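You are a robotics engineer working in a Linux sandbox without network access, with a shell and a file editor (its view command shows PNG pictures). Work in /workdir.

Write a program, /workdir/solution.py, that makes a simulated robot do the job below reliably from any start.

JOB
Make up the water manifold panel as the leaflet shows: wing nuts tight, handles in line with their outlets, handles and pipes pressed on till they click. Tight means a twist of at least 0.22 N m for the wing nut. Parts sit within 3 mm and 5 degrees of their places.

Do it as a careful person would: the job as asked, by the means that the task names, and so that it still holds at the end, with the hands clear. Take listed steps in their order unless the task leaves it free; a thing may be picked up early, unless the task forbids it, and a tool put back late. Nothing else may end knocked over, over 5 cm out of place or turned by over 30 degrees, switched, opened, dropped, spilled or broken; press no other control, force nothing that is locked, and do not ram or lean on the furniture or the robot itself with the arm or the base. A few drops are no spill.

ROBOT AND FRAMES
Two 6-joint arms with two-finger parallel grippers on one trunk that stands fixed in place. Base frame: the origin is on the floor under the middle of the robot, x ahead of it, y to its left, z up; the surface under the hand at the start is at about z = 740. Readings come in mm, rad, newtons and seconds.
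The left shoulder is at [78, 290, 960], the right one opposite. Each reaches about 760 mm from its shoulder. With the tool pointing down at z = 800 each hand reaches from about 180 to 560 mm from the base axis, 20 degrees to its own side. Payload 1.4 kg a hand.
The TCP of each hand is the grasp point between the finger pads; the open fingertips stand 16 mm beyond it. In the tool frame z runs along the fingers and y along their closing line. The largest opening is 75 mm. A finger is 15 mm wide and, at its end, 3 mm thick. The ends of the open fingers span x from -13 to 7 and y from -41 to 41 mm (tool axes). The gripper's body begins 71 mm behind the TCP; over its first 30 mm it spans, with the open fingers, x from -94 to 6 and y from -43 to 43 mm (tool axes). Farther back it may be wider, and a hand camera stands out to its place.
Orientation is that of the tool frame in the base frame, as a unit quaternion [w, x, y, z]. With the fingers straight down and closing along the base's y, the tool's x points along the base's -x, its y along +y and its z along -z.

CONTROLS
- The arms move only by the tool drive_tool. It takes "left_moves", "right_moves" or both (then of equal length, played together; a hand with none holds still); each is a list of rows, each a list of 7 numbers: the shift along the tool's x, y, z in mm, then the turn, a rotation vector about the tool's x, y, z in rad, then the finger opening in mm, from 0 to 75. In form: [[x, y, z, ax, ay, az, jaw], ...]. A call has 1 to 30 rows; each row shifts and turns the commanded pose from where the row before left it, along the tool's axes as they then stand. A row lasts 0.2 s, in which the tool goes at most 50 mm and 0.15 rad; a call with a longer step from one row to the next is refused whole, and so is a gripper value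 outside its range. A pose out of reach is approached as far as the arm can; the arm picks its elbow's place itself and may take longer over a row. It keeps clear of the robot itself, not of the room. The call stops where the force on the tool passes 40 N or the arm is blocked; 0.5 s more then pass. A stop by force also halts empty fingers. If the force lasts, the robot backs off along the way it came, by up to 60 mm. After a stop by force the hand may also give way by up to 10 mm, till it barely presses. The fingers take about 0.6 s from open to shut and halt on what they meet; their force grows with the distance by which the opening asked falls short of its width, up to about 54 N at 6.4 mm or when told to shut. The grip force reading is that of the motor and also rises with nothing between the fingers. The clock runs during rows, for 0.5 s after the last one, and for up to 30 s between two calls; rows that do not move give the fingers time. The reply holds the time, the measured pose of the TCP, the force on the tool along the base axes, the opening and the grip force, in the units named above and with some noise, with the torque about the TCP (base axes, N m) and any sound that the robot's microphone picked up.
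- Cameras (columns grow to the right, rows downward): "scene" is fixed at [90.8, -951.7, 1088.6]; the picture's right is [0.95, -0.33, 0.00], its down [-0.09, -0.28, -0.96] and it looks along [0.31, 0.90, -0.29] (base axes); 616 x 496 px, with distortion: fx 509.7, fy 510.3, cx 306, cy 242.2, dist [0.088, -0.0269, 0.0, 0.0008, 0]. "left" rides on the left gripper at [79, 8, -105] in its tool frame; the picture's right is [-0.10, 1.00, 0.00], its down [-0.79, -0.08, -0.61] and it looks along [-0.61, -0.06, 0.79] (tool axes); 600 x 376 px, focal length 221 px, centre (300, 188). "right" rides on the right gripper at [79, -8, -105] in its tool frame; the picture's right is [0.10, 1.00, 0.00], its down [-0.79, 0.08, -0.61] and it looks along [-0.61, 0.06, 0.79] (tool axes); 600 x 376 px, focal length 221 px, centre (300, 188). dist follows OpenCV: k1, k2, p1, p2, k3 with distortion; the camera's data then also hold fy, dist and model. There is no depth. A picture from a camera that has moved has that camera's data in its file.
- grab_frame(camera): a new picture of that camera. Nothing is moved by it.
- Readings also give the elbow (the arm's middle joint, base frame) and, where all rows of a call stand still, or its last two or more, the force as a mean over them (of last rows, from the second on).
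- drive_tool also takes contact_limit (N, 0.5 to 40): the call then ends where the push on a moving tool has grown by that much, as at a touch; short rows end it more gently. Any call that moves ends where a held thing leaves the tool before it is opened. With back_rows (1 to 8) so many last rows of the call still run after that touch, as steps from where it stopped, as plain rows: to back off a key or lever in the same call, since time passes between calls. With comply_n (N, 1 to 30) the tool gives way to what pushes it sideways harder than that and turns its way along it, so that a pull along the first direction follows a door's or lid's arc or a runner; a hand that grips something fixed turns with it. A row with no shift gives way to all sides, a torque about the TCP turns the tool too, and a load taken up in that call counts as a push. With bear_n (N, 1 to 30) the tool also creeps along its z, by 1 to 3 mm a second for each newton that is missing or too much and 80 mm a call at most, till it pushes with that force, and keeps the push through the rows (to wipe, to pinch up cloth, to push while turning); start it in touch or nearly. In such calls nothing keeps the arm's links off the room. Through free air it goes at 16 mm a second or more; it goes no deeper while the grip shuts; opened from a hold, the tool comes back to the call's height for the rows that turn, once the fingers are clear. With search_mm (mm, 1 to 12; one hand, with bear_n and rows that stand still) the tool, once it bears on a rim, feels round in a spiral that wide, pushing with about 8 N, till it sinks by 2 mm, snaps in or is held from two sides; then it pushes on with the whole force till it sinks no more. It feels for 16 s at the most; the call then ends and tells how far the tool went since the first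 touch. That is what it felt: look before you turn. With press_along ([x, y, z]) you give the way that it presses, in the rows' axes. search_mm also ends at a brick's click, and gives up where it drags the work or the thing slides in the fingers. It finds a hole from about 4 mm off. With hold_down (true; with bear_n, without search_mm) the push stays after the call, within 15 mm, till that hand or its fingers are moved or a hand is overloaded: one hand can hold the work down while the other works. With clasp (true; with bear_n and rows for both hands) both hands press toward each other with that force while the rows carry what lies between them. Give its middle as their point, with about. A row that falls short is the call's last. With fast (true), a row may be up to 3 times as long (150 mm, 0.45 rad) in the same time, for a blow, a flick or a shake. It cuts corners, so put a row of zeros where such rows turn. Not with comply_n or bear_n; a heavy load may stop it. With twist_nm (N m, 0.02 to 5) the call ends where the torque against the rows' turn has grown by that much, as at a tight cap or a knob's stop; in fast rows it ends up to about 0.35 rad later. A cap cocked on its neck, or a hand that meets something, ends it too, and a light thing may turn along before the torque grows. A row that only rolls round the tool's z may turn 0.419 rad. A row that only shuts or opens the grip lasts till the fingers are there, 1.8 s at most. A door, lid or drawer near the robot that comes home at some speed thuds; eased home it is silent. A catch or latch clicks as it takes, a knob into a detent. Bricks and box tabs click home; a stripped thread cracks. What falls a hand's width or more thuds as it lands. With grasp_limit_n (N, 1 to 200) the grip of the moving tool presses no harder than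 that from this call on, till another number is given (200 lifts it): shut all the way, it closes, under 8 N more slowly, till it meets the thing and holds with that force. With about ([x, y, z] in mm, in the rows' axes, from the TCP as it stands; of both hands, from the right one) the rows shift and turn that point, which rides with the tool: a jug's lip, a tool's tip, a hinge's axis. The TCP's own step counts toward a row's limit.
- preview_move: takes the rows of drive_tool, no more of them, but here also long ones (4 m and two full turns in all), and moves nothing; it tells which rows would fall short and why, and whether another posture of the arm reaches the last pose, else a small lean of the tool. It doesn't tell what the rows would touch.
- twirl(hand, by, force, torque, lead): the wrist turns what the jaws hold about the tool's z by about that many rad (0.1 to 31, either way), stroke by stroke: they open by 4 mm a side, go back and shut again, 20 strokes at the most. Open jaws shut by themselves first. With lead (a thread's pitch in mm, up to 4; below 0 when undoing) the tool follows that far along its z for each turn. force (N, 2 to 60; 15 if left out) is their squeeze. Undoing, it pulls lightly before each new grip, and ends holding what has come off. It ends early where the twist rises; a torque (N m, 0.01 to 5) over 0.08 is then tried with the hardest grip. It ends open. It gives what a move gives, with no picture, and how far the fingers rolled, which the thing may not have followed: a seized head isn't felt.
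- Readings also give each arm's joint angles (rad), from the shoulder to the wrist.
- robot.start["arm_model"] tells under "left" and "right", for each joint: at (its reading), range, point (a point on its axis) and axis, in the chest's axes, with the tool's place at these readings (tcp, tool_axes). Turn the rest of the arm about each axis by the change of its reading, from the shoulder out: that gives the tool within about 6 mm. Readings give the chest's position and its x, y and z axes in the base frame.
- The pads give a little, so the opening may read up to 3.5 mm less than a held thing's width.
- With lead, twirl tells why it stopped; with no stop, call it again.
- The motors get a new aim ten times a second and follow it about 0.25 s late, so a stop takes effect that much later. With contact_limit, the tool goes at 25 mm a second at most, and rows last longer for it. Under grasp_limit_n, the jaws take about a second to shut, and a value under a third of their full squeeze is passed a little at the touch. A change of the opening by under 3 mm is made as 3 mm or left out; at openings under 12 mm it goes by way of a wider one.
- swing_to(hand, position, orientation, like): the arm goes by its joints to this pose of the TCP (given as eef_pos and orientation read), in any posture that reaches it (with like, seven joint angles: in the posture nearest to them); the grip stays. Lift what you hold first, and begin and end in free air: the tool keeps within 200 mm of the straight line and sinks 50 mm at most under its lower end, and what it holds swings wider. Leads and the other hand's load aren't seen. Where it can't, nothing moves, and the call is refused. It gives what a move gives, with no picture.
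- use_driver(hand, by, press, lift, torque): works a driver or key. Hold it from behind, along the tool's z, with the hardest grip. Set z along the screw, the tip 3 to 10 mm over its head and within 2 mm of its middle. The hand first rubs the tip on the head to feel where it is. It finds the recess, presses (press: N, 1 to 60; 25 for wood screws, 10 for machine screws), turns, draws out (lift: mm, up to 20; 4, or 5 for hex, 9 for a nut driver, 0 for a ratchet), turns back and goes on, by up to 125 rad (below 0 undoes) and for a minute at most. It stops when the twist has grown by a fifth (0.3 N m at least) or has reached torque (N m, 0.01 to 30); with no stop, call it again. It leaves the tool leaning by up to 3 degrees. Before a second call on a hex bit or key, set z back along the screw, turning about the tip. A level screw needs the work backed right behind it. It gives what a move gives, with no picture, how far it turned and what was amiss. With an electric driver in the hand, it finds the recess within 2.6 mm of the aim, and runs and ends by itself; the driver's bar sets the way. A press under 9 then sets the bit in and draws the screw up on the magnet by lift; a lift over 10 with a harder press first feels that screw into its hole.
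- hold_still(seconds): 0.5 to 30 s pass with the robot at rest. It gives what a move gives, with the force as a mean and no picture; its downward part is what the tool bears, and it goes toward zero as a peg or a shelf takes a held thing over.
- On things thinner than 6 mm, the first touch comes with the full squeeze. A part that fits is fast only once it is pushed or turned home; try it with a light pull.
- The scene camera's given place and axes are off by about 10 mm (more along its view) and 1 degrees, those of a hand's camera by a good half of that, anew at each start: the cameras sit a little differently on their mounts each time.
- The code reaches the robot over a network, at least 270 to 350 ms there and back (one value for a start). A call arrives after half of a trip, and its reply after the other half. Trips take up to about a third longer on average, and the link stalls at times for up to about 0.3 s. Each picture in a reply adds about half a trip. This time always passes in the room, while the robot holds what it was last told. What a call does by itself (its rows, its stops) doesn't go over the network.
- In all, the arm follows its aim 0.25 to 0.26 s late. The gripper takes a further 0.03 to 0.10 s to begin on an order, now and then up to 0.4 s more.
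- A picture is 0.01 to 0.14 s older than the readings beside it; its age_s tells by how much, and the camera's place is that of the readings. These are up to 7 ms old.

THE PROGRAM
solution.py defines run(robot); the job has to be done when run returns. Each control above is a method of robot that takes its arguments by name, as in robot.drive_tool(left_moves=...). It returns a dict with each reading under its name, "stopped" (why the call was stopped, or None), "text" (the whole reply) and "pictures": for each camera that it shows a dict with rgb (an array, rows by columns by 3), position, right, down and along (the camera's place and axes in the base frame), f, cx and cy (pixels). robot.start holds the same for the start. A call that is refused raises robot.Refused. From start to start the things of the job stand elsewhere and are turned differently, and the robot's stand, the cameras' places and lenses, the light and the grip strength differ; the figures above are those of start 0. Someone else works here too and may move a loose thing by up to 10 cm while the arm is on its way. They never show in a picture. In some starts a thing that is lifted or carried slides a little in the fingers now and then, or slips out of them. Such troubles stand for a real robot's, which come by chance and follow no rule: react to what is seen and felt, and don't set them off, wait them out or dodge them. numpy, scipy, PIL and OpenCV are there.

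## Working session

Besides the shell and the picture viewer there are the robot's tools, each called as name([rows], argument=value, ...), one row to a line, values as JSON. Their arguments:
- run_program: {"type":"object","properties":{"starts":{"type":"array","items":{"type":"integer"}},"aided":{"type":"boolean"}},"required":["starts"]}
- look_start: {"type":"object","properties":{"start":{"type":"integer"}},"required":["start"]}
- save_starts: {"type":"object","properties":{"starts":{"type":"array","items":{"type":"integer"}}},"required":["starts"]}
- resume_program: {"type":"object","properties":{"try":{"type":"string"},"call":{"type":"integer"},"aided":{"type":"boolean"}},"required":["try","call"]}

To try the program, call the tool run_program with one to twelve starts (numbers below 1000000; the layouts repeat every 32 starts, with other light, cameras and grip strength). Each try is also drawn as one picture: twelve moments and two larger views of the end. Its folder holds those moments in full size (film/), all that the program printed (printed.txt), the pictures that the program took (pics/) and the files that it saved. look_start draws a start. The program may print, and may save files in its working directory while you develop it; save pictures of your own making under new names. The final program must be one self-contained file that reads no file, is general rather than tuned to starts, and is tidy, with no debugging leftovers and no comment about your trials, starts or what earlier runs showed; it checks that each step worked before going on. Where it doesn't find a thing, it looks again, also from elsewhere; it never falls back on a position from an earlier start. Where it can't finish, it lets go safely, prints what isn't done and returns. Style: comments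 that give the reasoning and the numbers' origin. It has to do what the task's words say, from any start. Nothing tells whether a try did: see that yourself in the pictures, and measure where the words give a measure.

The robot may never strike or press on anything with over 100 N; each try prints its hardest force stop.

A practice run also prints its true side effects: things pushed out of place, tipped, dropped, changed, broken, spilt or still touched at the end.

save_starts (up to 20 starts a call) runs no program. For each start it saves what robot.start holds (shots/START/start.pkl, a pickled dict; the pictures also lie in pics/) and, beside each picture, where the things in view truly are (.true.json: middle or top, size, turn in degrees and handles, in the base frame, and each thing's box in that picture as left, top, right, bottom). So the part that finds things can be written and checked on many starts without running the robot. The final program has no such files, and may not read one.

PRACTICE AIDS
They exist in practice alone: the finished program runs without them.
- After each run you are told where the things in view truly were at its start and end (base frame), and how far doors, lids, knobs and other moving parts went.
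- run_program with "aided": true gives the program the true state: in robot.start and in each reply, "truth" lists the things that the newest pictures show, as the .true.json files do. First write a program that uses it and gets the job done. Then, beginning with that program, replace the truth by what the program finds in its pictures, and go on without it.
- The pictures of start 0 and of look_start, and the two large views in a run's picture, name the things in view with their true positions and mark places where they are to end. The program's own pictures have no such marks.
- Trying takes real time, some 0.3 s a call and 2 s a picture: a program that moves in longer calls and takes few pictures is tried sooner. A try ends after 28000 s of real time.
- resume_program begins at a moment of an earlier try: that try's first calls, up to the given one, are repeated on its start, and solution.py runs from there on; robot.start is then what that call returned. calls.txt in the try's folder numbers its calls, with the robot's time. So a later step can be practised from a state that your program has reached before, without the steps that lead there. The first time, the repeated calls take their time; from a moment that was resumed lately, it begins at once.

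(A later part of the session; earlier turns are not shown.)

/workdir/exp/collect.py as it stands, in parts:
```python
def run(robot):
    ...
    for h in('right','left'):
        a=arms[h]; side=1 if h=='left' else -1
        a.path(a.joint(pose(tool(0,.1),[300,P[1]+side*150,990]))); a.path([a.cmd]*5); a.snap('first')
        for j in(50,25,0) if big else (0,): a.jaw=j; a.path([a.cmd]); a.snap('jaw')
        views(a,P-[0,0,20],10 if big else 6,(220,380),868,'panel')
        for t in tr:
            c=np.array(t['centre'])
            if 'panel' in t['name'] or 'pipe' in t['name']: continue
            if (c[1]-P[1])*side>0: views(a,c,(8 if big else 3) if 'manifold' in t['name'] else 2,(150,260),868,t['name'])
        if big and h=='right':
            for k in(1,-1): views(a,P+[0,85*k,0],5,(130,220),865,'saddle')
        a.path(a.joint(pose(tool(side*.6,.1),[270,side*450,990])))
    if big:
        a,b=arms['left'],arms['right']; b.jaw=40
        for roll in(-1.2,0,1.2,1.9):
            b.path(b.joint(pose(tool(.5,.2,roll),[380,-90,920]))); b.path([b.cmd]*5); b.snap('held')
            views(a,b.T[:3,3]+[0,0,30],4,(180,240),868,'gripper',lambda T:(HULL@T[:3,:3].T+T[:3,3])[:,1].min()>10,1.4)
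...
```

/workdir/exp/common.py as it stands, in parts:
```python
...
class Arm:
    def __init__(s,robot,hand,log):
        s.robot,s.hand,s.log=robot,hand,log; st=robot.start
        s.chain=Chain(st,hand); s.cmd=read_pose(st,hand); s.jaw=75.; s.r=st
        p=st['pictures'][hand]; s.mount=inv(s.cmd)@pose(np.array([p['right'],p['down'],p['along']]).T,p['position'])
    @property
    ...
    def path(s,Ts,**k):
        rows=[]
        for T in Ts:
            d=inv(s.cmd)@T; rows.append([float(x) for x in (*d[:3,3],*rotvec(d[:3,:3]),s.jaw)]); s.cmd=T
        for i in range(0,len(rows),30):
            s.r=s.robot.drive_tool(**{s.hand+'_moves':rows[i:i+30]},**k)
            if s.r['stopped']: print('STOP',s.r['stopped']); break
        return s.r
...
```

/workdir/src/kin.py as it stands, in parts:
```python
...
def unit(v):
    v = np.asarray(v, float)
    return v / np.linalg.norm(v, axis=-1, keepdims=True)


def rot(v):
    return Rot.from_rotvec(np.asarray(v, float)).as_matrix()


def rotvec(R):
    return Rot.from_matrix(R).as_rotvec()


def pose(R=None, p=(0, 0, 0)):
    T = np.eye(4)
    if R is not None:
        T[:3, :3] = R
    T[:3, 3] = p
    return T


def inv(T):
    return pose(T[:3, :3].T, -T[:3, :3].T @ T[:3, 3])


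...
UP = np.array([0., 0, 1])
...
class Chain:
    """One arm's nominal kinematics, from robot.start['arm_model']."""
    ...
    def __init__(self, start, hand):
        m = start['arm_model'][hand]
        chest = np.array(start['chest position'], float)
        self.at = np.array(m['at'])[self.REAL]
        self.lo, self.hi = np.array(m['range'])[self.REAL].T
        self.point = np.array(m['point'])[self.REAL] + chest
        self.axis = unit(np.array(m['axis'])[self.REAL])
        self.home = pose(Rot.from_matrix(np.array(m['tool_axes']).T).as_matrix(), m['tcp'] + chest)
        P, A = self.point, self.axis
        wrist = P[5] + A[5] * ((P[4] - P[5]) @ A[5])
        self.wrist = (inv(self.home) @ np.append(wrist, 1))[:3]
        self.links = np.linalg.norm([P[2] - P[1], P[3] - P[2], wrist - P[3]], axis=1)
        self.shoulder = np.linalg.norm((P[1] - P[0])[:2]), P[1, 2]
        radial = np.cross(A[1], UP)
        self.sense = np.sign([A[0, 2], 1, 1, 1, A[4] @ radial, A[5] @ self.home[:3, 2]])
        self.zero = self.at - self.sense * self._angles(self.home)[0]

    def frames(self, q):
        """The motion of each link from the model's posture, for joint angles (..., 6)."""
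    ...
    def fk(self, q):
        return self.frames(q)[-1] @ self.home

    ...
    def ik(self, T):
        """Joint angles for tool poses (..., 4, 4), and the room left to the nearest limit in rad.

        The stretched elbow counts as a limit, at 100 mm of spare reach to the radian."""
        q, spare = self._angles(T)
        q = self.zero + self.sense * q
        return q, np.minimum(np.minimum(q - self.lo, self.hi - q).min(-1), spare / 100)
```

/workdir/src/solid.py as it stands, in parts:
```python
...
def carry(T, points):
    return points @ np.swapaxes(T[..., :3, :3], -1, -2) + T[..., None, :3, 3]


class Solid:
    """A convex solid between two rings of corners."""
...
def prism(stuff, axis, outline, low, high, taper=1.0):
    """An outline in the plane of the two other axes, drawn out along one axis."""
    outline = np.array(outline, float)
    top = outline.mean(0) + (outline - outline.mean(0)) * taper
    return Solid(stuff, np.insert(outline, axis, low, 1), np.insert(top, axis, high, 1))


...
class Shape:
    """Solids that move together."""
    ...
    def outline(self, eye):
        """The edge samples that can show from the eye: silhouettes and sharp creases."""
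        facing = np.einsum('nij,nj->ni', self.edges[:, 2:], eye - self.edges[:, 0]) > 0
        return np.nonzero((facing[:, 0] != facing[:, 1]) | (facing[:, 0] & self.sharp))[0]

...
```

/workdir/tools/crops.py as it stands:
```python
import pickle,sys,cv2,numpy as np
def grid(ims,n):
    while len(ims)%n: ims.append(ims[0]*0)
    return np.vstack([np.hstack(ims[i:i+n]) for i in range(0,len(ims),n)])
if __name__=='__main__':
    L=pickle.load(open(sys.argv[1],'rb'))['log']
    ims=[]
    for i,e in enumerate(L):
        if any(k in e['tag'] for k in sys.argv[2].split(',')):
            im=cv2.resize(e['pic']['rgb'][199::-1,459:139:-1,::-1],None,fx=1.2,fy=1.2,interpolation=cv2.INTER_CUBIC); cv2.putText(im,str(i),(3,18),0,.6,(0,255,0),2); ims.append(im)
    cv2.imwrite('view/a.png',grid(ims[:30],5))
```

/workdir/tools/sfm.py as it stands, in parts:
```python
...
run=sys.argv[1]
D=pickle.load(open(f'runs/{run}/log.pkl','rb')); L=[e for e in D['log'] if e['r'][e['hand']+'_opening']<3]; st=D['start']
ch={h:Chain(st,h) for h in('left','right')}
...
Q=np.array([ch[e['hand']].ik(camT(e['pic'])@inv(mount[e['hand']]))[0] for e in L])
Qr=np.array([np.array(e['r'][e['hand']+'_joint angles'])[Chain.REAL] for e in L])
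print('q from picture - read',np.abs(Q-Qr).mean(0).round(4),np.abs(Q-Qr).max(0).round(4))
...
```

View /workdir/view/a.png

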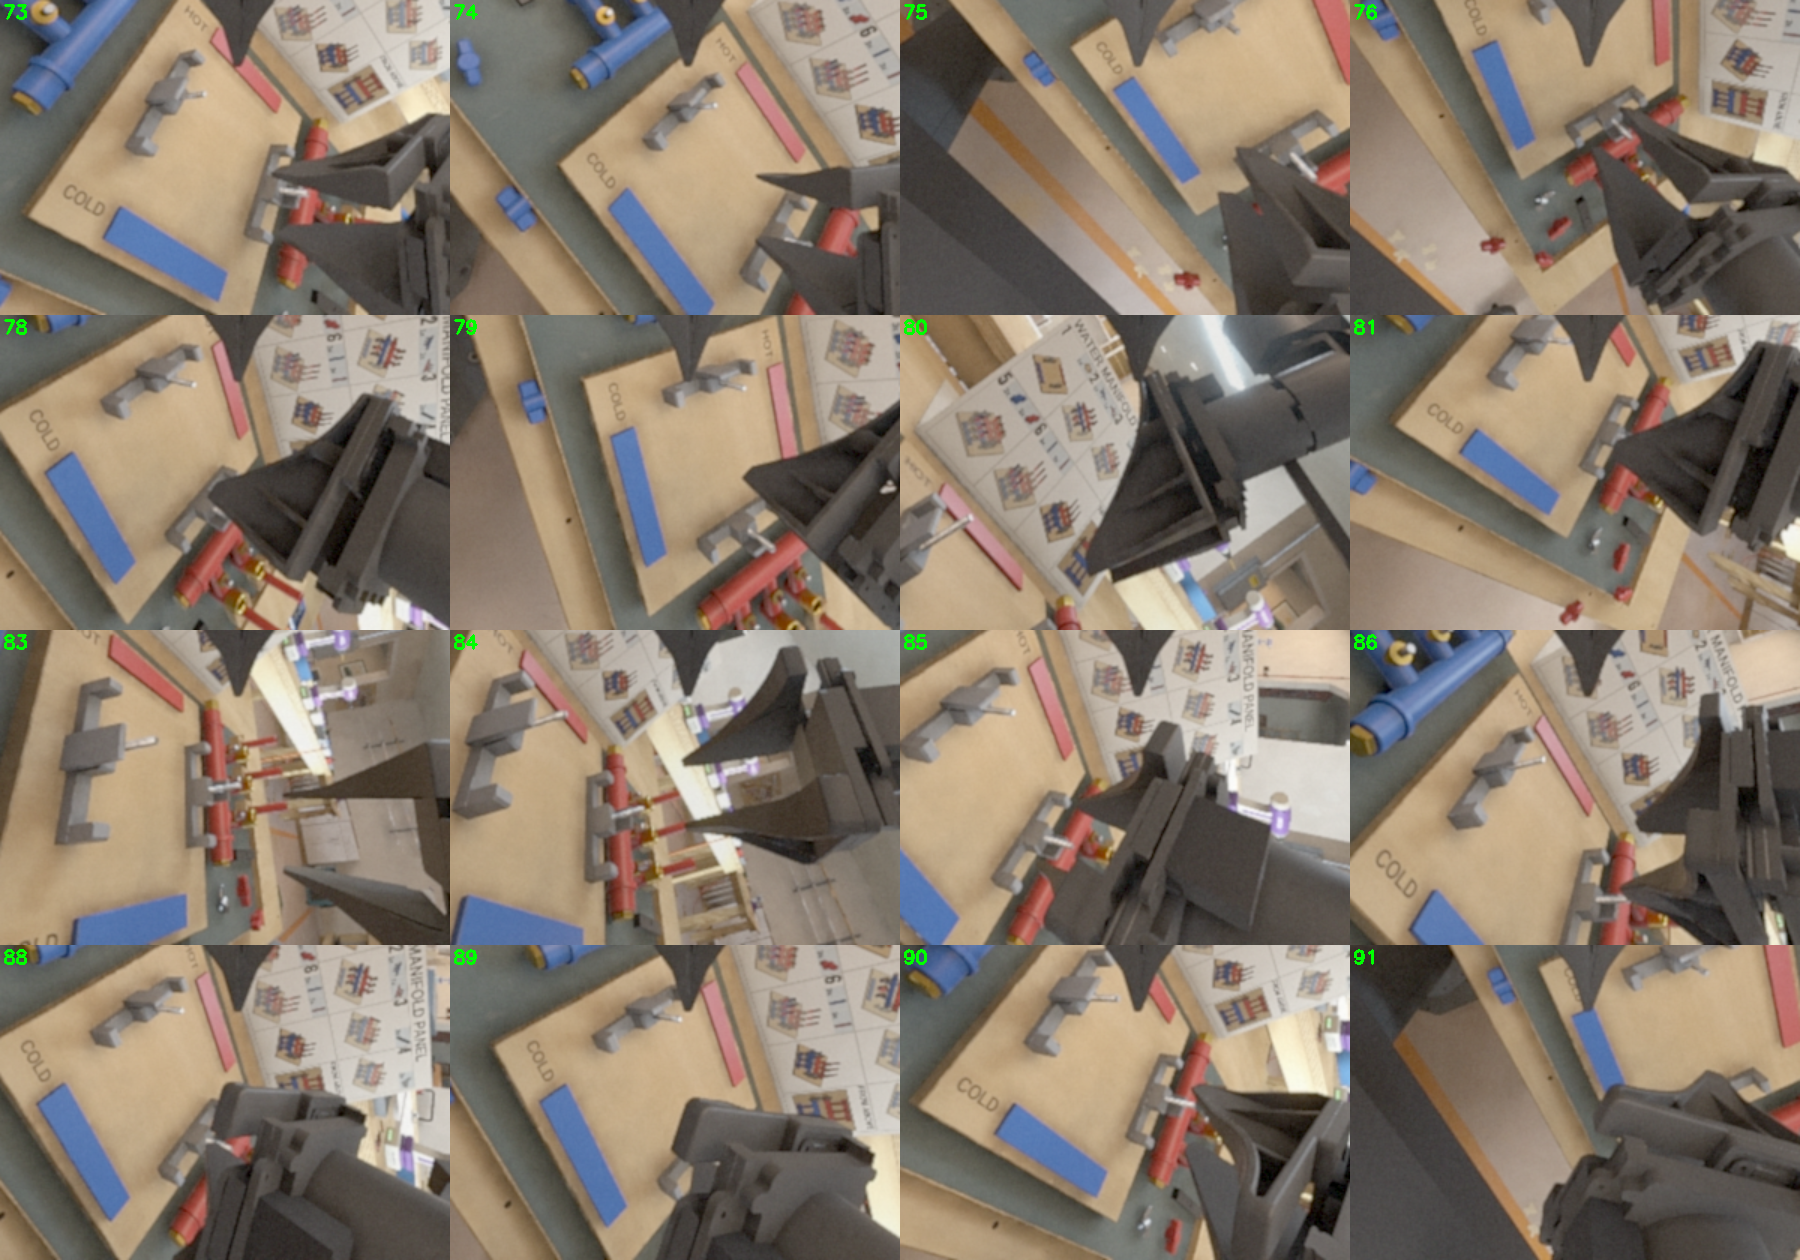

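```bash
cd /workdir; cat > src/shapes.py <<'E'


# ---------------------------------------------------------------- the parts
# All sizes are the parts' own, in mm, measured in close pictures of them.

BENCH_Z = 740            # the surface under the hands, from the job's sheet
MAT_Z = BENCH_Z + 14     # the tray's mat
BOARD_Z = MAT_Z + 18     # the top of the panel's board
SEAT_X, SEAT_Z = 30, 25  # a seated manifold's axis, from the middle of the board's top
STUD_Y, STUD_TOP, BAR_Z = 92, 66, 40
BRANCHES = (-50, 0, 50)  # along the manifold
STEM_X, STEM_FOOT, STEM_TOP = 37, 14.4, 25.7   # from the manifold's axis
SOCKET_X, SOCKET_TOP = 78, 32
PIPE_LENGTH = 90
RACK = [(x, 346) for x in (5, 65, 125)]   # the pipes' blocks, from the tray's middle, on either side


def panel_shape():
    """x points to the hot strip, y to the lettering; the origin is the middle of the board's top."""
    parts = [box(WOOD, -130, 130, -135, 135, -18, 0),
             box(RED, 95.4, 121, -75, 75, 0, 5.7), box(BLUE, -121, -95.4, -75, 75, 0, 5.7)]
    for s in (1, -1):
        ys = s * 84.2, s * 100.1
        parts += [box(GREY, -56, 56, *ys, 0, 10), box(GREY, -12, 12, s * 101, s * 107, 0, 47.5),
                  prism(GREY, 1, [(-14.2, 10), (14.2, 10), (14.2, 25), (12.5, 29), (-12.5, 29), (-14.2, 25)], *ys),
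                  rod(STEEL, 2, (0, s * STUD_Y), 2.9, 29, STUD_TOP, sides=12)]
        parts += [prism(GREY, 1, [(k * 46, 10), (k * 56, 10), (k * 56, 28.8), (k * 48, 28.8), (k * 46, 25)], *ys)
                  for k in (1, -1)]
    return Shape(parts)


def manifold_shape(colour):
    """In the panel's axes when seated; the origin is the middle of the body's axis."""
    side = 1 if colour == RED else -1
    parts = [rod(colour, 1, (0, 0), 15.2, -103.7, 103.7),
             rod(colour, 1, (0, 0), 18.9, 77, 82.4), rod(colour, 1, (0, 0), 18.9, -82.4, -77),
             rod(BRASS, 1, (0, 0), 13.3, 103.7, 122, sides=6, phase=0.5),
             rod(BRASS, 1, (0, 0), 12.6, -109.5, -103.7, sides=6, phase=0.5)]
    for y in BRANCHES:
        stem, socket = (side * STEM_X, y), (side * SOCKET_X, y)
        parts += [rod(colour, 0, (y, 0), 10.15, 0, socket[0]),
                  rod(colour, 2, socket, 12.1, -18.6, 11), rod(BRASS, 2, socket, 12.1, 11, SOCKET_TOP),
                  rod(HOLE, 2, socket, 8.8, SOCKET_TOP - 1, SOCKET_TOP + 0.05),
                  rod(BRASS, 2, stem, 9.2, 8, STEM_FOOT), rod(STEEL, 2, stem, 3.6, STEM_FOOT, STEM_TOP, sides=12)]
    return Shape(parts)


def handle_shape(colour):
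    """The blades lie along x; the origin is the mouth of the hub's hole."""
    blade = [(-18.7, 4.6), (18.7, 4.6), (19.7, 5.6), (19.7, 15.3), (18.7, 16.3), (-18.7, 16.3), (-19.7, 15.3), (-19.7, 5.6)]
    return Shape([rod(colour, 2, (0, 0), 8, 0, 17.6), prism(colour, 1, blade, -4.6, 4.6),
                  rod(HOLE, 2, (0, 0), 4.4, -0.05, 1, sides=12)])


def nut_shape():
    """The wings lie along x; the origin is the middle of the hub's underside."""
    wing = np.array([(6.6, 2.4), (12.1, 4.1), (18.9, 12), (17.9, 19.9), (12.1, 19.9), (6, 10.8)])
    return Shape([rod(STEEL, 2, (0, 0), 7.2, 0, 11, taper=0.9)] + [prism(STEEL, 1, wing * [k, 1], -1.2, 1.2) for k in (1, -1)])


def bar_shape():
    return Shape([box(BLACK, -52, 52, -8, 8, 0, 11.7), rod(HOLE, 2, (0, 0), 4, 11, 11.75, sides=12)])


def pipe_shape(colour):
    return Shape([rod(colour, 2, (0, 0), 8, 0, PIPE_LENGTH), rod(HOLE, 2, (0, 0), 6, PIPE_LENGTH - 1, PIPE_LENGTH + 0.05)])


def tray_shape():
    """The mat with its two end rims and the blocks that hold the pipes."""
    parts = [box(MAT, -164.5, 164.5, -394, 394, -1.5, 0), box(WOOD, -165, 165, -401, 401, -14, -1.5)]
    for s in (1, -1):
        parts.append(box(WOOD, -165, 165, s * 393.8, s * 401, -1.5, 14))
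        parts += [box(WOOD, x - 18, x + 18, s * y - 18, s * y + 18, 0, 20) for x, y in RACK]
    return Shape(parts)


# A finger's sections: z, then its x from and to and its y from and to, y counted from the pad.
FINGER = np.array([[15.5, 0, 7, 0, 2.5], [10, -13, 7, 0, 4], [-12, -30, 7, 0, 10], [-40, -55, 7, 1.5, 21], [-62, -92, 7, 3, 32]])


def finger_shape(side):
    rings = [[(x, side * y, z) for x, y in ((x0, y0), (x1, y0), (x1, y1), (x0, y1))] for z, x0, x1, y0, y1 in FINGER]
    return Shape([Solid(HAND, a, b) for a, b in zip(rings, rings[1:])])


def palm_shape():
    """The gripper's body and wrist, a little generous: it only hides things."""
    return Shape([box(HAND, -96, 12, -48, 48, -104, -60), box(HAND, -95, -5, -40, 40, -200, -104)])
E
cat > src/world.py <<'E'


# ---------------------------------------------------------------- where things are

def adjoint(T):
    """Turns a small motion (turn, shift) in T's own axes into one about the base's origin."""
    A = np.zeros((6, 6))
    A[:3, :3] = A[3:, 3:] = T[:3, :3]
    A[3:, :3] = np.cross(np.eye(3), T[:3, 3]) @ T[:3, :3]
    return A


def nudge(step):
    return pose(rot(step[:3]), step[3:])


def spread(up, yaw, tilt, level, height):
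    """The covariance of a pose, from its deviations about and along an axis and across it."""
    along = np.outer(up, up)
    across = np.eye(3) - along
    return block_diag(yaw ** 2 * along + tilt ** 2 * across, height ** 2 * along + level ** 2 * across)


class Thing:
    """A rigid body whose pose is kept relative to its carrier: the room, another thing or a hand."""

    def __init__(self, world, name, shape, size=6):
        self.world, self.name, self.shape = world, name, shape
        self.local, self.carrier = None, None
        self.slot = world.allot(self, size)

    @property
    def T(self):
        return self.local if self.carrier is None else self.carrier.T @ self.local

    def shift(self, step):
        if len(step) and self.local is not None:
            self.local = self.local @ nudge(step)

    def jacobian(self):
        J = np.zeros((6, len(self.world.P))) if self.carrier is None else self.carrier.jacobian()
        if self.slot.stop > self.slot.start:
            J[:, self.slot] = adjoint(self.T)
        return J

    def put(self, T, cov, carrier=None):
        """Starts the estimate afresh at this pose in the base frame."""
        self.carrier, self.local = carrier, T if carrier is None else inv(carrier.T) @ T
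        P = self.world.P
        P[self.slot] = P[:, self.slot] = 0
        P[self.slot, self.slot] = cov

    def loosen(self, cov):
        self.world.P[self.slot, self.slot] += cov


class Limb:
    """An arm as it truly stands: the readings, corrected by what its pictures have shown.

    The errors are the base's pose, each joint's zero and give under weight, a passing
    error in each joint that fades as the arm moves on, and the camera's seat."""
    BASE, ZERO, GIVE, PLAY, MOUNT = (slice(i, i + 6) for i in range(0, 30, 6))
    USUAL = np.r_[0, -0.015, 0, 0, 0, 0, np.zeros(6), 0, 0.001, 0.001, 0.008, 0.015, 0.005, np.zeros(12)]
    SIGMA = np.r_[[0.015] * 3, [6] * 3, [0.03] * 6, 0, 0.001, 0.002, 0.008, 0.01, 0.01,
                  0.0015, 0.0015, 0.0015, 0.003, 0.003, 0.003, [0.008] * 3, [4] * 3]
    MASSES = 1.5, 1.0, 0.5, 0.4, 0.7   # kg, upper arm to gripper, as is usual for such an arm

    def __init__(self, world, start, hand):
        self.world, self.hand = world, hand
        self.chain = Chain(start, hand)
        self.mount = inv(self.chain.home) @ camera_pose(start['pictures'][hand])
        self.slot = world.allot(self, 30)
        self.error = self.USUAL.copy()
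        world.P[self.slot, self.slot] = np.diag(self.SIGMA ** 2)
        self.q = self.q_seen = self.chain.at.copy()
        self.load, self._T = 0.0, None
        self.fingers = [Thing(world, 'finger', finger_shape(side), 0) for side in (1, -1)]
        self.palm = Thing(world, 'palm', palm_shape(), 0)
        for part in self.fingers + [self.palm]:
            part.carrier, part.local = self, np.eye(4)
        self.set(self.q, start[hand + '_opening'])

    def set(self, q, opening=None):
        self.q, self._T = np.array(q), None
        if opening is not None:
            self.opening = opening
            for side, finger in zip((1, -1), self.fingers):
                finger.local = pose(None, [0, side * max(opening, 0) / 2, 0])

    def shift(self, step):
        self.error, self._T = self.error + step, None

    def _joints(self, q):
        F = np.array(self.chain.frames(q))
        points = np.einsum('jab,jb->ja', F[:, :3, :3], self.chain.point) + F[:, :3, 3]
        return points, np.einsum('jab,jb->ja', F[:, :3, :3], self.chain.axis), F[-1] @ self.chain.home

    def _torques(self, q):
        """What gravity puts on each joint, in N m."""
        p, axes, T = self._joints(q)
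        centres = np.array([(p[1] + p[2]) / 2, (p[2] + p[3]) / 2, p[4], p[5], carry(T, np.array([[-40, 0, -95]]))[0], T[:3, 3]])
        weight = np.array([*self.MASSES, self.load])[:, None] * -9.81e-3 * UP
        return np.array([np.cross(centres[max(j - 1, 0):] - p[j], weight[max(j - 1, 0):]).sum(0) @ axes[j] for j in range(6)])

    def _bend(self, q):
        return self.error[self.ZERO] + self.error[self.PLAY] + self.error[self.GIVE] * self._torques(q)

    def _base(self):
        foot = pose(None, self.chain.point[0])
        return foot @ nudge(self.error[self.BASE]) @ inv(foot)

    def true(self, q):
        return self._base() @ self.chain.fk(q + self._bend(q))

    def reading(self, T):
        """The joint readings at which the tool truly has this pose."""
        true = self.chain.ik(inv(self._base()) @ T)[0]
        return true - self._bend(true - self._bend(true))

    def room(self, T):
        """How far from the joints' limits these true poses are, in rad."""
        true, _ = self.chain.ik(inv(self._base()) @ T)
        q = true - self._bend(self.q)
        limits = np.minimum(q - self.chain.lo, self.chain.hi - q).min(-1)
        return np.minimum(limits, q[..., 2] - self.chain.zero[2] - 0.2)   # 0.2 rad short of a straight elbow

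    @property
    def T(self):
        if self._T is None:
            self._T = self.true(self.q)
        return self._T

    @property
    def lens(self):
        return self.mount @ nudge(self.error[self.MOUNT])

    @property
    def camera(self):
        return self.T @ self.lens

    def jacobian(self, camera=False):
        p, axes, _ = self._joints(self.q + self._bend(self.q))
        joints = adjoint(self._base()) @ np.hstack([axes, np.cross(p, axes)]).T
        J = np.zeros((6, len(self.world.P)))
        J[:, self.slot] = np.hstack([adjoint(self._base() @ pose(None, self.chain.point[0])), joints,
                                     joints * self._torques(self.q), joints, adjoint(self.camera) * camera])
        return J

    def age(self):
        """Lets the passing error fade by the way that the arm has gone since the last picture."""
        keep = 0.95 * np.exp(-np.linalg.norm(self.q - self.q_seen) / 0.5)
        self.q_seen = self.q.copy()
        play = slice(self.slot.start + self.PLAY.start, self.slot.start + self.PLAY.stop)
        P = self.world.P
        P[play] *= keep
        P[:, play] *= keep
        P[play, play] += (1 - keep ** 2) * np.diag(self.SIGMA[self.PLAY] ** 2)
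        self.error[self.PLAY] *= keep
        self._T = None


def camera_pose(picture):
    axes = np.array([picture['right'], picture['down'], picture['along']]).T
    return pose(Rot.from_matrix(axes).as_matrix(), picture['position'])


# The tint of each stuff (red against green, yellow against blue) and how far it strays.
TINTS = {RED: (0.36, 0.24, 0.13, 0.13), BLUE: (-0.11, -0.34, 0.07, 0.14), WOOD: (0.09, 0.17, 0.045, 0.07),
         MAT: (-0.03, 0.0, 0.03, 0.05), GREY: (0.01, -0.01, 0.035, 0.05), STEEL: (0.02, 0.02, 0.05, 0.09),
         BRASS: (0.09, 0.33, 0.07, 0.13), BLACK: (0.0, 0.0, 0.045, 0.06), HAND: (0.005, 0.0, 0.04, 0.06)}


def tint(rgb):
    r, g, b = np.moveaxis(np.asarray(rgb, 'f4'), -1, 0)
    total = r + g + b + 12   # the 12 calms the grain in the darkest pixels
    return np.stack([(r - g) / total, (r + g - 2 * b) / total / 3 ** 0.5], -1)


class View:
    """One picture of a hand's camera."""

    def __init__(self, limb, picture):
        self.limb, self.rgb = limb, np.ascontiguousarray(picture['rgb'][..., :3])
        self.f = picture['f']
        self.centre = np.array([picture['cx'], picture['cy']]) - 0.5   # pixel centres lie on whole numbers
        self.size = np.array(self.rgb.shape[1::-1])
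        self.q = limb.chain.ik(camera_pose(picture) @ inv(limb.mount))[0]
        self.opening, self.camera = limb.opening, None

    def project(self, p):
        return p[..., :2] / np.maximum(p[..., 2:], 1) * self.f + self.centre

    def rays(self, uv):
        return unit(np.concatenate([(uv - self.centre) / self.f, np.ones(uv.shape[:-1] + (1,))], -1))

    def inside(self, uv, margin=2):
        return ((uv >= margin) & (uv <= self.size - 1 - margin)).all(-1)


def cast(things, eye, rays):
    """Distance, stuff, normal and index of the thing that each ray meets first."""
    depth, stuff = np.full(len(rays), np.inf), np.zeros(len(rays), int)
    normal, which = np.zeros_like(rays), np.full(len(rays), -1)
    for k, thing in enumerate(things):
        T = thing.T
        d, s, n = thing.shape.cast((eye - T[:3, 3]) @ T[:3, :3], rays @ T[:3, :3])
        first = d < depth
        depth[first], stuff[first], normal[first], which[first] = d[first], s[first], n[first] @ T[:3, :3].T, k
    return depth, stuff, normal, which


class Edges:
    """The things' edges as a camera should see them, and the edges near them in its picture."""

    def __init__(self, view, things, hiding, reach):
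        C = view.limb.camera
        found = []
        for k, thing in enumerate(things):
            M = inv(C) @ thing.T
            e = thing.shape.edges[thing.shape.outline(inv(M)[:3, 3])]
            p = carry(M, e[:, 0])
            uv = view.project(p)
            run = view.project(p + e[:, 1] @ M[:3, :3].T) - uv
            found.append(np.c_[np.full(len(p), k), p, uv, run][(p[:, 2] > 25) & view.inside(uv, 3)])
        a = np.vstack(found)
        length = np.linalg.norm(a[:, 6:], axis=1) + 1e-9
        n = a[:, [7, 6]] * [1, -1] / length[:, None]
        uv = a[:, 4:6]
        rays = view.rays(np.vstack([uv, uv - 0.9 * n, uv + 0.9 * n])) @ C[:3, :3].T
        depth, stuff, normal, which = cast(things + hiding, C[:3, 3], rays)
        stuff, normal, which = stuff.reshape(3, -1), normal.reshape(3, -1, 3), which.reshape(3, -1)
        border = stuff[1] != stuff[2]
        crease = ~border & ((normal[1] * normal[2]).sum(1) < 0.5) & (stuff[1] != HAND)
        keep = (depth[:len(a)] > np.linalg.norm(a[:, 1:4], axis=1) - 0.5) & (border | crease)
        keep &= (which[1:] == a[:, 0]).any(0) & (which[1:] < len(things)).all(0)
        self.which, self.uv, self.n = a[keep, 0].astype(int), uv[keep], n[keep]
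        self.stuff, self.border = stuff[1:, keep], border[keep]
        # Neighbours closer than 2.5 pixels tell the same; creases are often rounded and count less.
        self.weight = np.minimum(length[keep] / 2.5, 1) * np.where(self.border, 1, 0.2)
        p = a[keep, 1:4]
        pull = np.c_[self.n, -(self.n * p[:, :2]).sum(1) / p[:, 2]] * view.f / p[:, 2:] @ C[:3, :3].T
        self.points = carry(C, p)
        self.J = np.c_[np.cross(self.points, pull), pull]   # pixels across the edge for a motion about the origin
        if len(p):
            self._search(view, reach)

    def _search(self, view, reach):
        t = np.arange(-np.ceil(reach) - 3, np.ceil(reach) + 3.1, 0.5)
        at = (self.uv[:, None] + self.n[:, None] * t[:, None]).astype('f4')
        line = cv2.remap(view.rgb.astype('f4'), at, None, cv2.INTER_CUBIC, borderMode=cv2.BORDER_REPLICATE).clip(0)
        slope = np.linalg.norm(gaussian_filter1d(line, 1.3, 1, order=1), axis=2) * 2
        smooth = gaussian_filter1d(line, 1.3, 1)
        tints = tint(smooth * view.limb.balance)
        left, mid, right = slope[:, 4:-6], slope[:, 5:-5], slope[:, 6:-4]
        self.offset = t[5:-5] + (0.25 * (left - right) / np.minimum(left + right - 2 * mid, -1e-3)).clip(-0.3, 0.3)
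        # An edge counts by its contrast, and by how well the colours 2 pixels to either side suit the model.
        faint = 2.5 + 0.025 * smooth[:, 5:-5].sum(2)
        self.score = ((mid >= left) & (mid > right)) * mid ** 2 / (mid ** 2 + faint ** 2)
        table = np.array([TINTS.get(s, (0, 0, 9, 9)) for s in range(HAND + 1)], 'f4')
        sides = tints[:, 1:-9], tints[:, 9:-1]
        like = [[np.exp(-0.5 * (((side - m[:, None, :2]) / m[:, None, 2:]) ** 2).sum(2)) for side in sides]
                for m in table[self.stuff]]
        for own, other in ((0, 1), (1, 0)):
            self.score *= (0.08 + like[own][own]).clip(0, 0.6) / 0.6
        known = (table[self.stuff, 2] < 1).all(0)
        wanted = table[self.stuff[1], :2] - table[self.stuff[0], :2]
        size = (wanted ** 2).sum(1)[:, None]
        share = ((sides[1] - sides[0]) * wanted[:, None]).sum(2) / (size + 1e-9)
        self.score *= np.where(known[:, None] & (size > 0.01), (share * 2.5).clip(0.03, 1), 1)

    def pick(self, expected, width):
        """Each sample's best edge within about this width of where it is expected, and its score."""
        vote = self.score * np.exp(-0.5 * ((self.offset - expected[:, None]) / width[:, None]) ** 2)
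        best = np.arange(len(vote)), vote.argmax(1)
        return self.offset[best], self.score[best]


class World:
    """One Kalman filter over the errors of both arms and the poses of all things."""

    def __init__(self):
        self.P, self.members = np.zeros((0, 0)), []

    def allot(self, member, size):
        self.members.append(member)
        self.P = np.pad(self.P, (0, size))
        return slice(len(self.P) - size, len(self.P))

    def things(self):
        return [m for m in self.members if isinstance(m, Thing) and m.local is not None]

    def shift(self, step):
        for member in self.members:
            member.shift(step[member.slot])

    def _solve(self, H, b):
        used = np.nonzero(H.any(0))[0]
        gain = self.P[:, used] @ np.linalg.inv(np.eye(len(used)) + H[np.ix_(used, used)] @ self.P[np.ix_(used, used)])
        return gain @ b[used], gain @ H[np.ix_(used, used)] @ self.P[used]

    def measure(self, J, miss, sigma):
        """A plain update: rows J of the state miss what was measured by so much."""
        step, gained = self._solve(J.T @ J / sigma ** 2, J.T @ miss / sigma ** 2)
        self.shift(step)
        self.P -= (gained + gained.T) / 2

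    def fit(self, view, things, rounds=3, widest=14):
        """Fits the things' edges to a picture; returns each one's matched share and edge length."""
        limb = view.limb
        hiding = [t for t in self.things() if t not in things]
        total, gained, width, report = np.zeros(len(self.P)), 0 * self.P, widest, {}
        for _ in range(rounds):
            edges = Edges(view, things, hiding, max(1.5 * width, 3))
            if not len(edges.uv):
                break
            lens = limb.jacobian(camera=True)
            groups = [(things[k], edges.which == k, things[k].jacobian() - lens) for k in np.unique(edges.which)]
            doubt, expected = np.zeros((2, len(edges.uv)))
            for thing, rows, A in groups:
                doubt[rows] = ((edges.J[rows] @ (A @ self.P @ A.T)) * edges.J[rows]).sum(1)
            doubt, estimate = 1 + 2 * np.sqrt(doubt.clip(0)), total
            for _ in range(5):
                near = np.minimum(doubt, width)
                offset, score = edges.pick(expected, near)
                weight = edges.weight * score / (1 + (2 * (offset - expected) / near) ** 2) ** 2 / 0.5 ** 2
                weight *= edges.border | (near < 2)
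                H, b = np.zeros_like(self.P), np.zeros(len(self.P))
                for thing, rows, A in groups:
                    JW = edges.J[rows].T * weight[rows]
                    info = JW @ edges.J[rows]
                    soft = np.linalg.inv(np.eye(6) + info @ self._shared(edges.points[rows], view))
                    H += A.T @ soft @ info @ A
                    b += A.T @ soft @ JW @ offset[rows]
                estimate, gained = self._solve(H, b + H @ total)
                for thing, rows, A in groups:
                    expected[rows] = edges.J[rows] @ (A @ (estimate - total))
                width = max(width * 0.75, 1.2)
            self.shift(estimate - total)
            total = estimate
            offset, score = edges.pick(expected, np.ones(len(expected)))
            good = np.minimum(score * 2, 1) * (abs(offset - expected) < 1)
            report = {thing: (np.average(good[rows], weights=edges.weight[rows]), edges.weight[rows].sum() * 2.5)
                      for thing, rows, A in groups}
        self.P -= (gained + gained.T) / 2
        view.camera = limb.camera
        return report

    @staticmethod
    def _shared(points, view):
        """The error that all edges of a thing share in one picture (blur, light, my models): 0.25 pixel."""
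        middle = points.mean(0)
        sight = middle - view.limb.camera[:3, 3]
        mm = 0.25 * np.linalg.norm(sight) / view.f
        size = points.std(0).sum() * 1.5 + 3
        A = adjoint(pose(None, middle))
        deep = max(mm * np.linalg.norm(sight) / size, mm)
        return A @ spread(unit(sight), 0.5 * mm / size, mm / size, mm, deep) @ A.T
E
cat > src/find.py <<'E'


# ---------------------------------------------------------------- finding things

def colour_mask(view, colour):
    a, b = np.moveaxis(tint(cv2.GaussianBlur(view.rgb, (0, 0), 0.7) * view.limb.balance), -1, 0)
    return (a > 0.17) & (a > 0.9 * b) if colour == RED else (b < -0.13) & (a < -0.02)


def blobs(mask, least):
    count, labels, stats, _ = cv2.connectedComponentsWithStats(mask.astype('u1'))
    return [np.argwhere(labels == k)[:, ::-1].astype(float) for k in range(1, count) if stats[k, 4] >= least]


def ground(view, uv, z, C=None):
    """Where the pixels' rays meet a level plane."""
    C = view.limb.camera if C is None else C
    rays = view.rays(uv) @ C[:3, :3].T
    return C[:3, 3] + rays * (z - C[2, 3]) / np.minimum(rays[..., 2:], -0.05)


def find_strips(view):
    """The middles of the panel's hot and cold strips: two parallel 150 x 26 mm patches, 216 mm apart."""
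    strips = {}
    for colour in (RED, BLUE):
        strips[colour] = []
        for uv in blobs(colour_mask(view, colour), 80):
            corners = cv2.boxPoints(cv2.minAreaRect(ground(view, uv, BOARD_Z + 4)[:, :2].astype('f4')))
            short, long = sorted([corners[1] - corners[0], corners[2] - corners[1]], key=np.linalg.norm)
            sizes = np.linalg.norm([long, short], axis=1)
            if 115 < sizes[0] < 200 and 15 < sizes[1] < 50 and view.inside(uv, 1).all():
                strips[colour].append((np.append(corners.mean(0), BOARD_Z + 4), np.append(unit(long), 0)))
    pairs = [(abs(np.linalg.norm(a - b) - 216) / 55 + abs(u @ unit(a - b)) / 0.3 + abs(v @ unit(a - b)) / 0.3, a, b)
             for a, u in strips[RED] for b, v in strips[BLUE]]
    misfit, hot, cold = min(pairs, key=lambda pair: pair[0], default=(9, None, None))
    return (hot, cold) if misfit < 1.8 else None


def pin(world, view, thing, local, seen, sigma):
    """Draws points of a thing toward the lines of sight through where they seem to be."""
    limb = view.limb
    sights = unit(carry(inv(limb.camera), np.array(seen)))
    A, J, miss = thing.jacobian() - limb.jacobian(camera=True), [], []
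    for p, sight in zip(carry(thing.T, np.array(local, float)), sights @ limb.camera[:3, :3].T):
        across = np.eye(3) - np.outer(sight, sight)
        J.append(np.c_[np.cross(p, across), across] @ A)
        miss.append(across @ (limb.camera[:3, 3] - p))
    world.measure(np.vstack(J), np.concatenate(miss), sigma)
E
cat > src/head.py <<'E'
import cv2
import numpy as np
from scipy.linalg import block_diag
from scipy.ndimage import gaussian_filter1d
from scipy.spatial.transform import Rotation as Rot
E
sed -i '1,2d' src/kin.py
sed -i 's/self.load, self._T = 0.0, None/self.load, self._T, self.balance = 0.0, None, np.ones(3, "f4")/' src/world.py
cat > tools/off.py <<'E'
import sys,pickle,time,os
os.chdir('/workdir'); sys.path.insert(0,'tools')
for f in ('head','kin','solid','shapes','world','find'): exec(compile(open(f'src/{f}.py').read(),f'src/{f}.py','exec'))
from crops import grid
np.set_printoptions(suppress=True,linewidth=200,precision=3)
def unpack(p): return {**p,'rgb':cv2.imdecode(p['rgb'],1)}
def load(run):
    D=pickle.load(open(f'runs/{run}/log.pkl','rb')); st=D['start']; st['pictures']={k:unpack(v) for k,v in st['pictures'].items()}
    return st,D['log']
def overlay(w,v,s=3,things=None,crop=None):
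    things=things or [t for t in w.things() if t.name!='palm']
    e=Edges(v,things,[t for t in w.things() if t not in things],3); im=cv2.resize(v.rgb[...,::-1],None,fx=s,fy=s,interpolation=cv2.INTER_CUBIC)
    im=(255*(im/255)**.75).astype('u1')
    if len(e.uv):
        o,sc=e.pick(np.zeros(len(e.uv)),np.ones(len(e.uv)))
        for u,a,b in zip(e.uv,o,sc): cv2.circle(im,tuple(((u+.5)*s).astype(int)),0 if s<3 else 1,(255,0,255) if abs(a)>1 else (0,255,0) if b>.3 else (0,255,255),-1)
    if crop: im=im[crop[1]*s:crop[3]*s,crop[0]*s:crop[2]*s]
    return im[::-1,::-1].copy()
def replay(run,verbose=True,each=None,fingers=False):
    st,L=load(run); w=World(); limbs={h:Limb(w,st,h) for h in('left','right')}
    panel=Thing(w,'panel',panel_shape()); tray=Thing(w,'tray',tray_shape()); Z=lambda a:rot(UP*np.radians(a)); big=[panel]; rest=[]
    for t in st['truth']:
        n,p,y=t['name'],np.array(t['centre']),t['yaw']; col=RED if 'red' in n or 'hot' in n else BLUE
        if 'panel' in n: P=pose(Z(y+90),[*p[:2],772]); rest.append((tray,pose(Z(y+90),[*p[:2],754])))
        elif 'manifold' in n: k=1 if col==RED else -1; R=Z(y+90*k); rest.append((Thing(w,n,manifold_shape(col)),pose(R,[*(p-R@[36*k,6.3,0])[:2],773])))
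        elif 'bar' in n: rest.append((Thing(w,n,bar_shape()),pose(Z(y+90),[*p[:2],754])))
        elif 'handle' in n and t['tilt'] in(0,180): R=Z(y+90)@rot([np.radians(t['tilt']),0,0]); rest.append((Thing(w,n,handle_shape(col)),pose(R,p-R@[0,0,9])))
        elif 'nut' in n and t['tilt'] in(0,90): R=Z(y)@rot([np.radians(t['tilt']),0,0]); rest.append((Thing(w,n,nut_shape()),pose(R,p-R@[0,0,10])))
    for s,col in((1,BLUE),(-1,RED)):
        for x,y in RACK: rest.append((Thing(w,'pipe',pipe_shape(col)),P@pose(None,[x,s*y,-18])))
    V=[]
    for i,e in enumerate(L):
        a=limbs[e['hand']]
        for h,b in limbs.items(): b.set(np.array(e['r'][h+'_joint angles'])[Chain.REAL],e['r'][h+'_opening'])
        if 'other' in e: b=limbs['right']; b.set(View(b,unpack(e['other'])).q)
        v=View(a,unpack(e['pic'])); a.set(v.q); a.age(); t0=time.time(); s=find_strips(v)
        if panel.local is None:
            d=s[0]-s[1]; panel.put(pose(rot(UP*np.arctan2(d[1],d[0])),(s[0]+s[1])/2-UP*4),spread(UP,.2,.001,40,.1))
        elif s and e['tag'] in('first','panel'): pin(w,v,panel,[[108.2,0,4],[-108.2,0,4]],s,4)
        rep=w.fit(v,[t for t in w.things() if t.name not in('palm',) and (fingers or t.name!='finger')],rounds=4)
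        if i==3:
            for t,T in rest: t.put(panel.T@inv(P)@T,spread(T[2,:3],.03,.002,2,.3))
        V.append(v)
        if verbose: print(i,e['hand'],e['tag'],bool(s),'%.2fs'%(time.time()-t0),' '.join('%s %.2f'%(t.name[:5],q) for t,(q,n) in rep.items() if n>60 and t.name[:3] in('pan','tra','hot','col','fin')))
        if each: each(i,e,w,v,rep)
    return w,limbs,panel,rest,P
if __name__=='__main__':
    w,limbs,panel,rest,P=replay(sys.argv[1])
    for a in limbs.values(): print(a.error.reshape(5,6))
    for t,T in rest: d=inv(panel.T@inv(P)@T)@t.T; print(t.name,d[:3,3].round(1),np.degrees(rotvec(d[:3,:3])).round(1))
E
export OMP_NUM_THREADS=1; python3 tools/off.py 005_start10 | cut -c1-110
```

```text
Traceback (most recent call last):
  File "/workdir/tools/off.py", line 48, in <module>
    w,limbs,panel,rest,P=replay(sys.argv[1])
                         ~~~~~~^^^^^^^^^^^^^
  File "/workdir/tools/off.py", line 38, in replay
    d=s[0]-s[1]; panel.put(pose(rot(UP*np.arctan2(d[1],d[0])),(s[0]+s[1])/2-UP*4),spread(UP,.2,.001,40,.1))
      ~^^^
TypeError: 'NoneType' object is not subscriptable
```

```bash
cd /workdir
cat > /tmp/o.py <<'E'
import sys; sys.path.insert(0,'tools')
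from off import *
ims=[]
for s in (10,27,26,3,4,13,1,25,30):
    st=pickle.load(open(f'shots/{s}/start.pkl','rb'))
    ims.append(np.hstack([st['pictures'][h]['rgb'][260::-1,449:149:-1,::-1] for h in('left','right')]))
cv2.imwrite('view/a.png',grid(ims,3))
E
python3 /tmp/o.py
```

```text
(no output)
```

View /workdir/view/a.png

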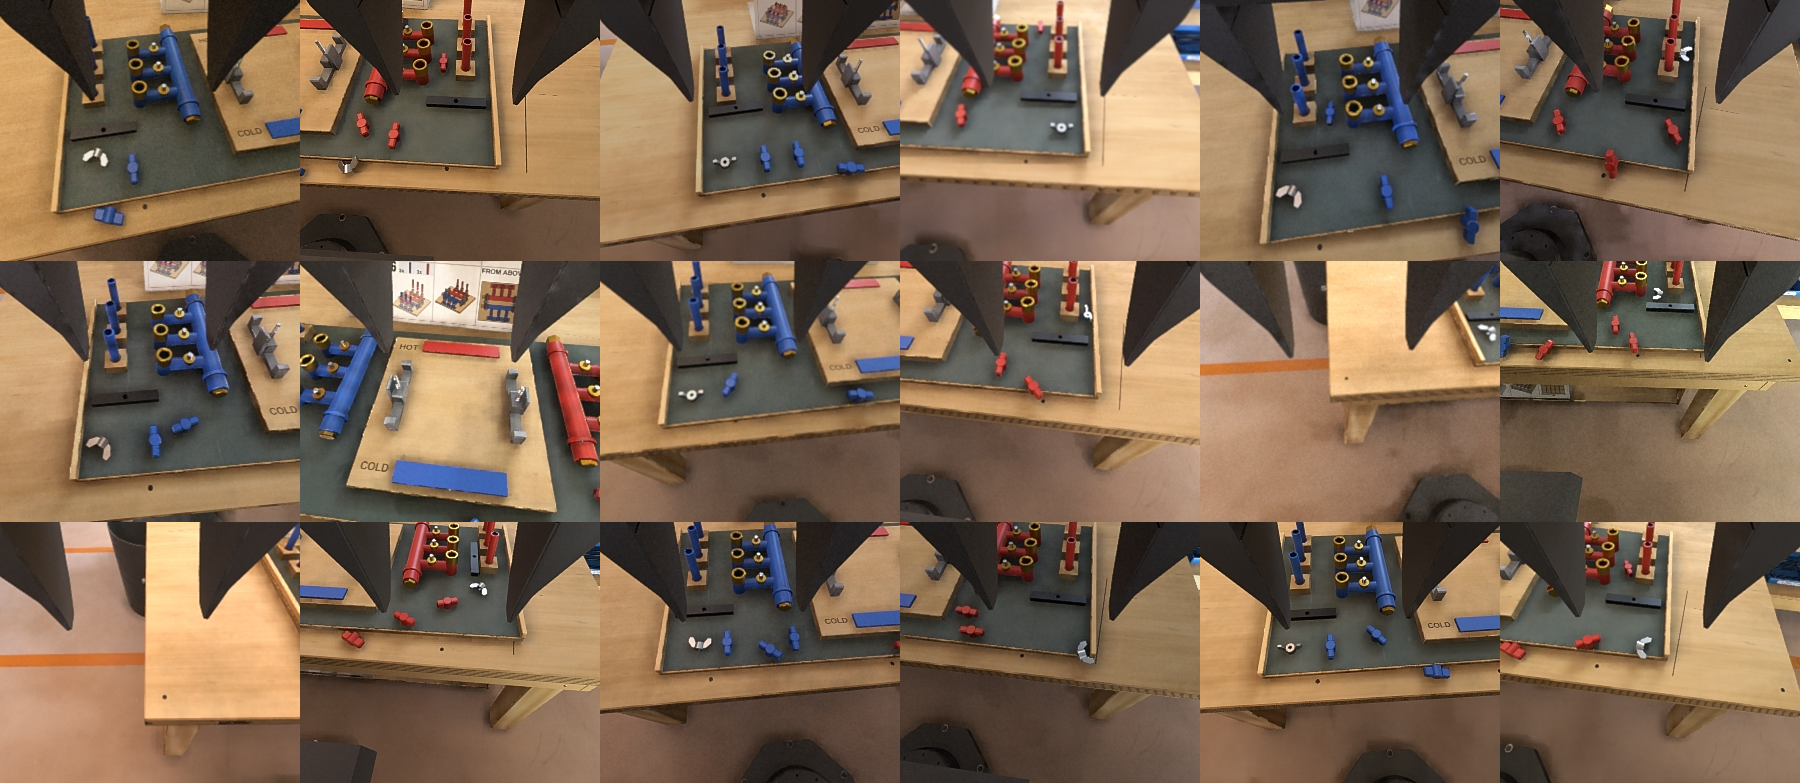

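```bash
cd /workdir; export OMP_NUM_THREADS=1; python3 - <<'E'
s=open('tools/off.py').read()
s=s.replace("        if panel.local is None:\n","        if not s and e['hand'] not in seen: continue\n        seen.add(e['hand'])\n        if panel.local is None:\n").replace("    V=[]\n","    V=[]; seen=set()\n").replace("if i==3:","if len(V)==3:")
open('tools/off.py','w').write(s)
E
python3 tools/off.py 005_start10 | cut -c1-110
```

```text
2 right panel True 0.25s panel 0.56
3 right panel False 0.24s panel 0.64
4 right panel False 0.20s panel 0.68
5 right panel False 0.22s panel 0.67
6 right panel False 0.94s panel 0.54 tray 0.49 hot m 0.31 cold  0.52
7 right panel False 1.08s panel 0.60 tray 0.40 hot m 0.33 cold  0.56
8 right hot manifold False 1.16s panel 0.64 tray 0.29 hot m 0.46
9 right hot manifold False 0.86s panel 0.56 tray 0.25 hot m 0.50
10 right hot manifold False 0.75s panel 0.57 tray 0.26 hot m 0.50 cold  0.63
11 right clamp bar False 0.46s tray 0.47 hot m 0.48
12 right clamp bar False 0.54s tray 0.34 hot m 0.45
13 right wing nut False 0.78s panel 0.41 tray 0.59 hot m 0.36
14 right wing nut True 0.95s panel 0.49 tray 0.49 hot m 0.27 cold  0.59
15 right red valve handle False 1.06s panel 0.60 tray 0.42 hot m 0.39
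16 right red valve handle False 0.82s panel 0.42 tray 0.65 hot m 0.39
17 right red valve handle False 1.00s panel 0.48 tray 0.44 hot m 0.40 cold  0.73
18 right red valve handle False 1.53s panel 0.49 tray 0.49 hot m 0.51 cold  0.42
19 right red valve handle False 1.43s panel 0.60 tray 0.37 hot m 0.50
20 right red valve handle False 0.53s tray 0.36 hot m 0.52
21 right blue valve handle True 0.92s panel 0.53 tray 0.45 hot m 0.29 cold  0.48
22 right blue valve handle False 0.87s panel 0.49 tray 0.47 cold  0.58
24 left jaw True 1.63s panel 0.44 tray 0.56 hot m 0.41 cold  0.60
25 left panel False 1.14s panel 0.45 tray 0.56 hot m 0.42 cold  0.65
26 left panel False 1.42s panel 0.50 tray 0.58 hot m 0.36 cold  0.57
27 left panel False 0.79s panel 0.46 tray 0.37 hot m 0.40 cold  0.66
28 left panel False 1.08s panel 0.52 tray 0.49 hot m 0.33 cold  0.78
29 left panel True 1.04s panel 0.59 tray 0.34 hot m 0.34
30 left panel False 1.02s panel 0.58 tray 0.53 hot m 0.36 cold  0.56
31 left cold manifold False 1.35s panel 0.48 tray 0.30 hot m 0.32 cold  0.53
32 left cold manifold True 1.31s panel 0.49 tray 0.39 hot m 0.27 cold  0.47
33 left cold manifold False 1.23s panel 0.37 tray 0.49 hot m 0.38 cold  0.54
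34 left clamp bar False 0.52s panel 0.26 tray 0.57 cold  0.57
35 left clamp bar False 0.36s tray 0.61 cold  0.52
36 left wing nut False 0.35s tray 0.54 cold  0.34
37 left wing nut False 1.34s panel 0.47 tray 0.61 hot m 0.32 cold  0.49
38 left blue valve handle False 1.29s panel 0.46 tray 0.47 cold  0.61
39 left blue valve handle False 0.85s panel 0.52 tray 0.49 cold  0.59
[[ 0.003 -0.009  0.004 -8.724 -4.796  4.896]
 [-0.015  0.003  0.001 -0.012 -0.005 -0.054]
 [ 0.     0.     0.002  0.005  0.022  0.006]
 [ 0.001  0.     0.001  0.002 -0.    -0.002]
 [-0.004  0.001  0.003  2.203 -1.862 -1.942]]
[[-0.    -0.017  0.005  9.041 -5.649 -8.288]
 [ 0.018 -0.007 -0.002  0.044  0.016  0.039]
 [ 0.     0.002 -0.003  0.02   0.018  0.005]
 [-0.001  0.001  0.001  0.002  0.001  0.002]
 [ 0.008  0.006  0.005  3.573  3.46  -4.488]]
tray [ 1.2  0.3 -0.7] [-0.   0.1  0. ]
hot manifold [ 1.3 -1.1  0.2] [-0.   0.1 -0. ]
clamp bar [-0.7  2.4  0. ] [ 0.   0.  -0.1]
cold manifold [-0.7  1.4 -0. ] [-0.1  0.1 -0. ]
clamp bar [ 0.9 -1.7 -0.2] [ 0.   0.  -0.2]
red valve handle [-1.7  0.3  0. ] [-0.   0.  -0.3]
red valve handle [-1.7 -0.5  0.1] [-0.   0.  -0.2]
red valve handle [1.7 0.9 0.1] [ 0. -0. -0.]
wing nut [-2.3  0.  -0.7] [-0.  -0.3  0. ]
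blue valve handle [ 0.3  1.3 -0.1] [ 0.1  0.  -0.3]
pipe [ 0.5  0.1 -0. ] [ 0.   0.1 -0.4]
pipe [ 0.8 -0.2 -0.4] [-0.   0.  -0.4]
pipe [ 0.4  0.2 -0.5] [-0.   0.  -0.3]
pipe [-0.5  0.2  0.2] [-0.   0.   0.3]
pipe [-0.3  0.1  0.2] [-0.   0.   0.3]
pipe [0.1 0.1 0.2] [-0.   0.   0.2]
```

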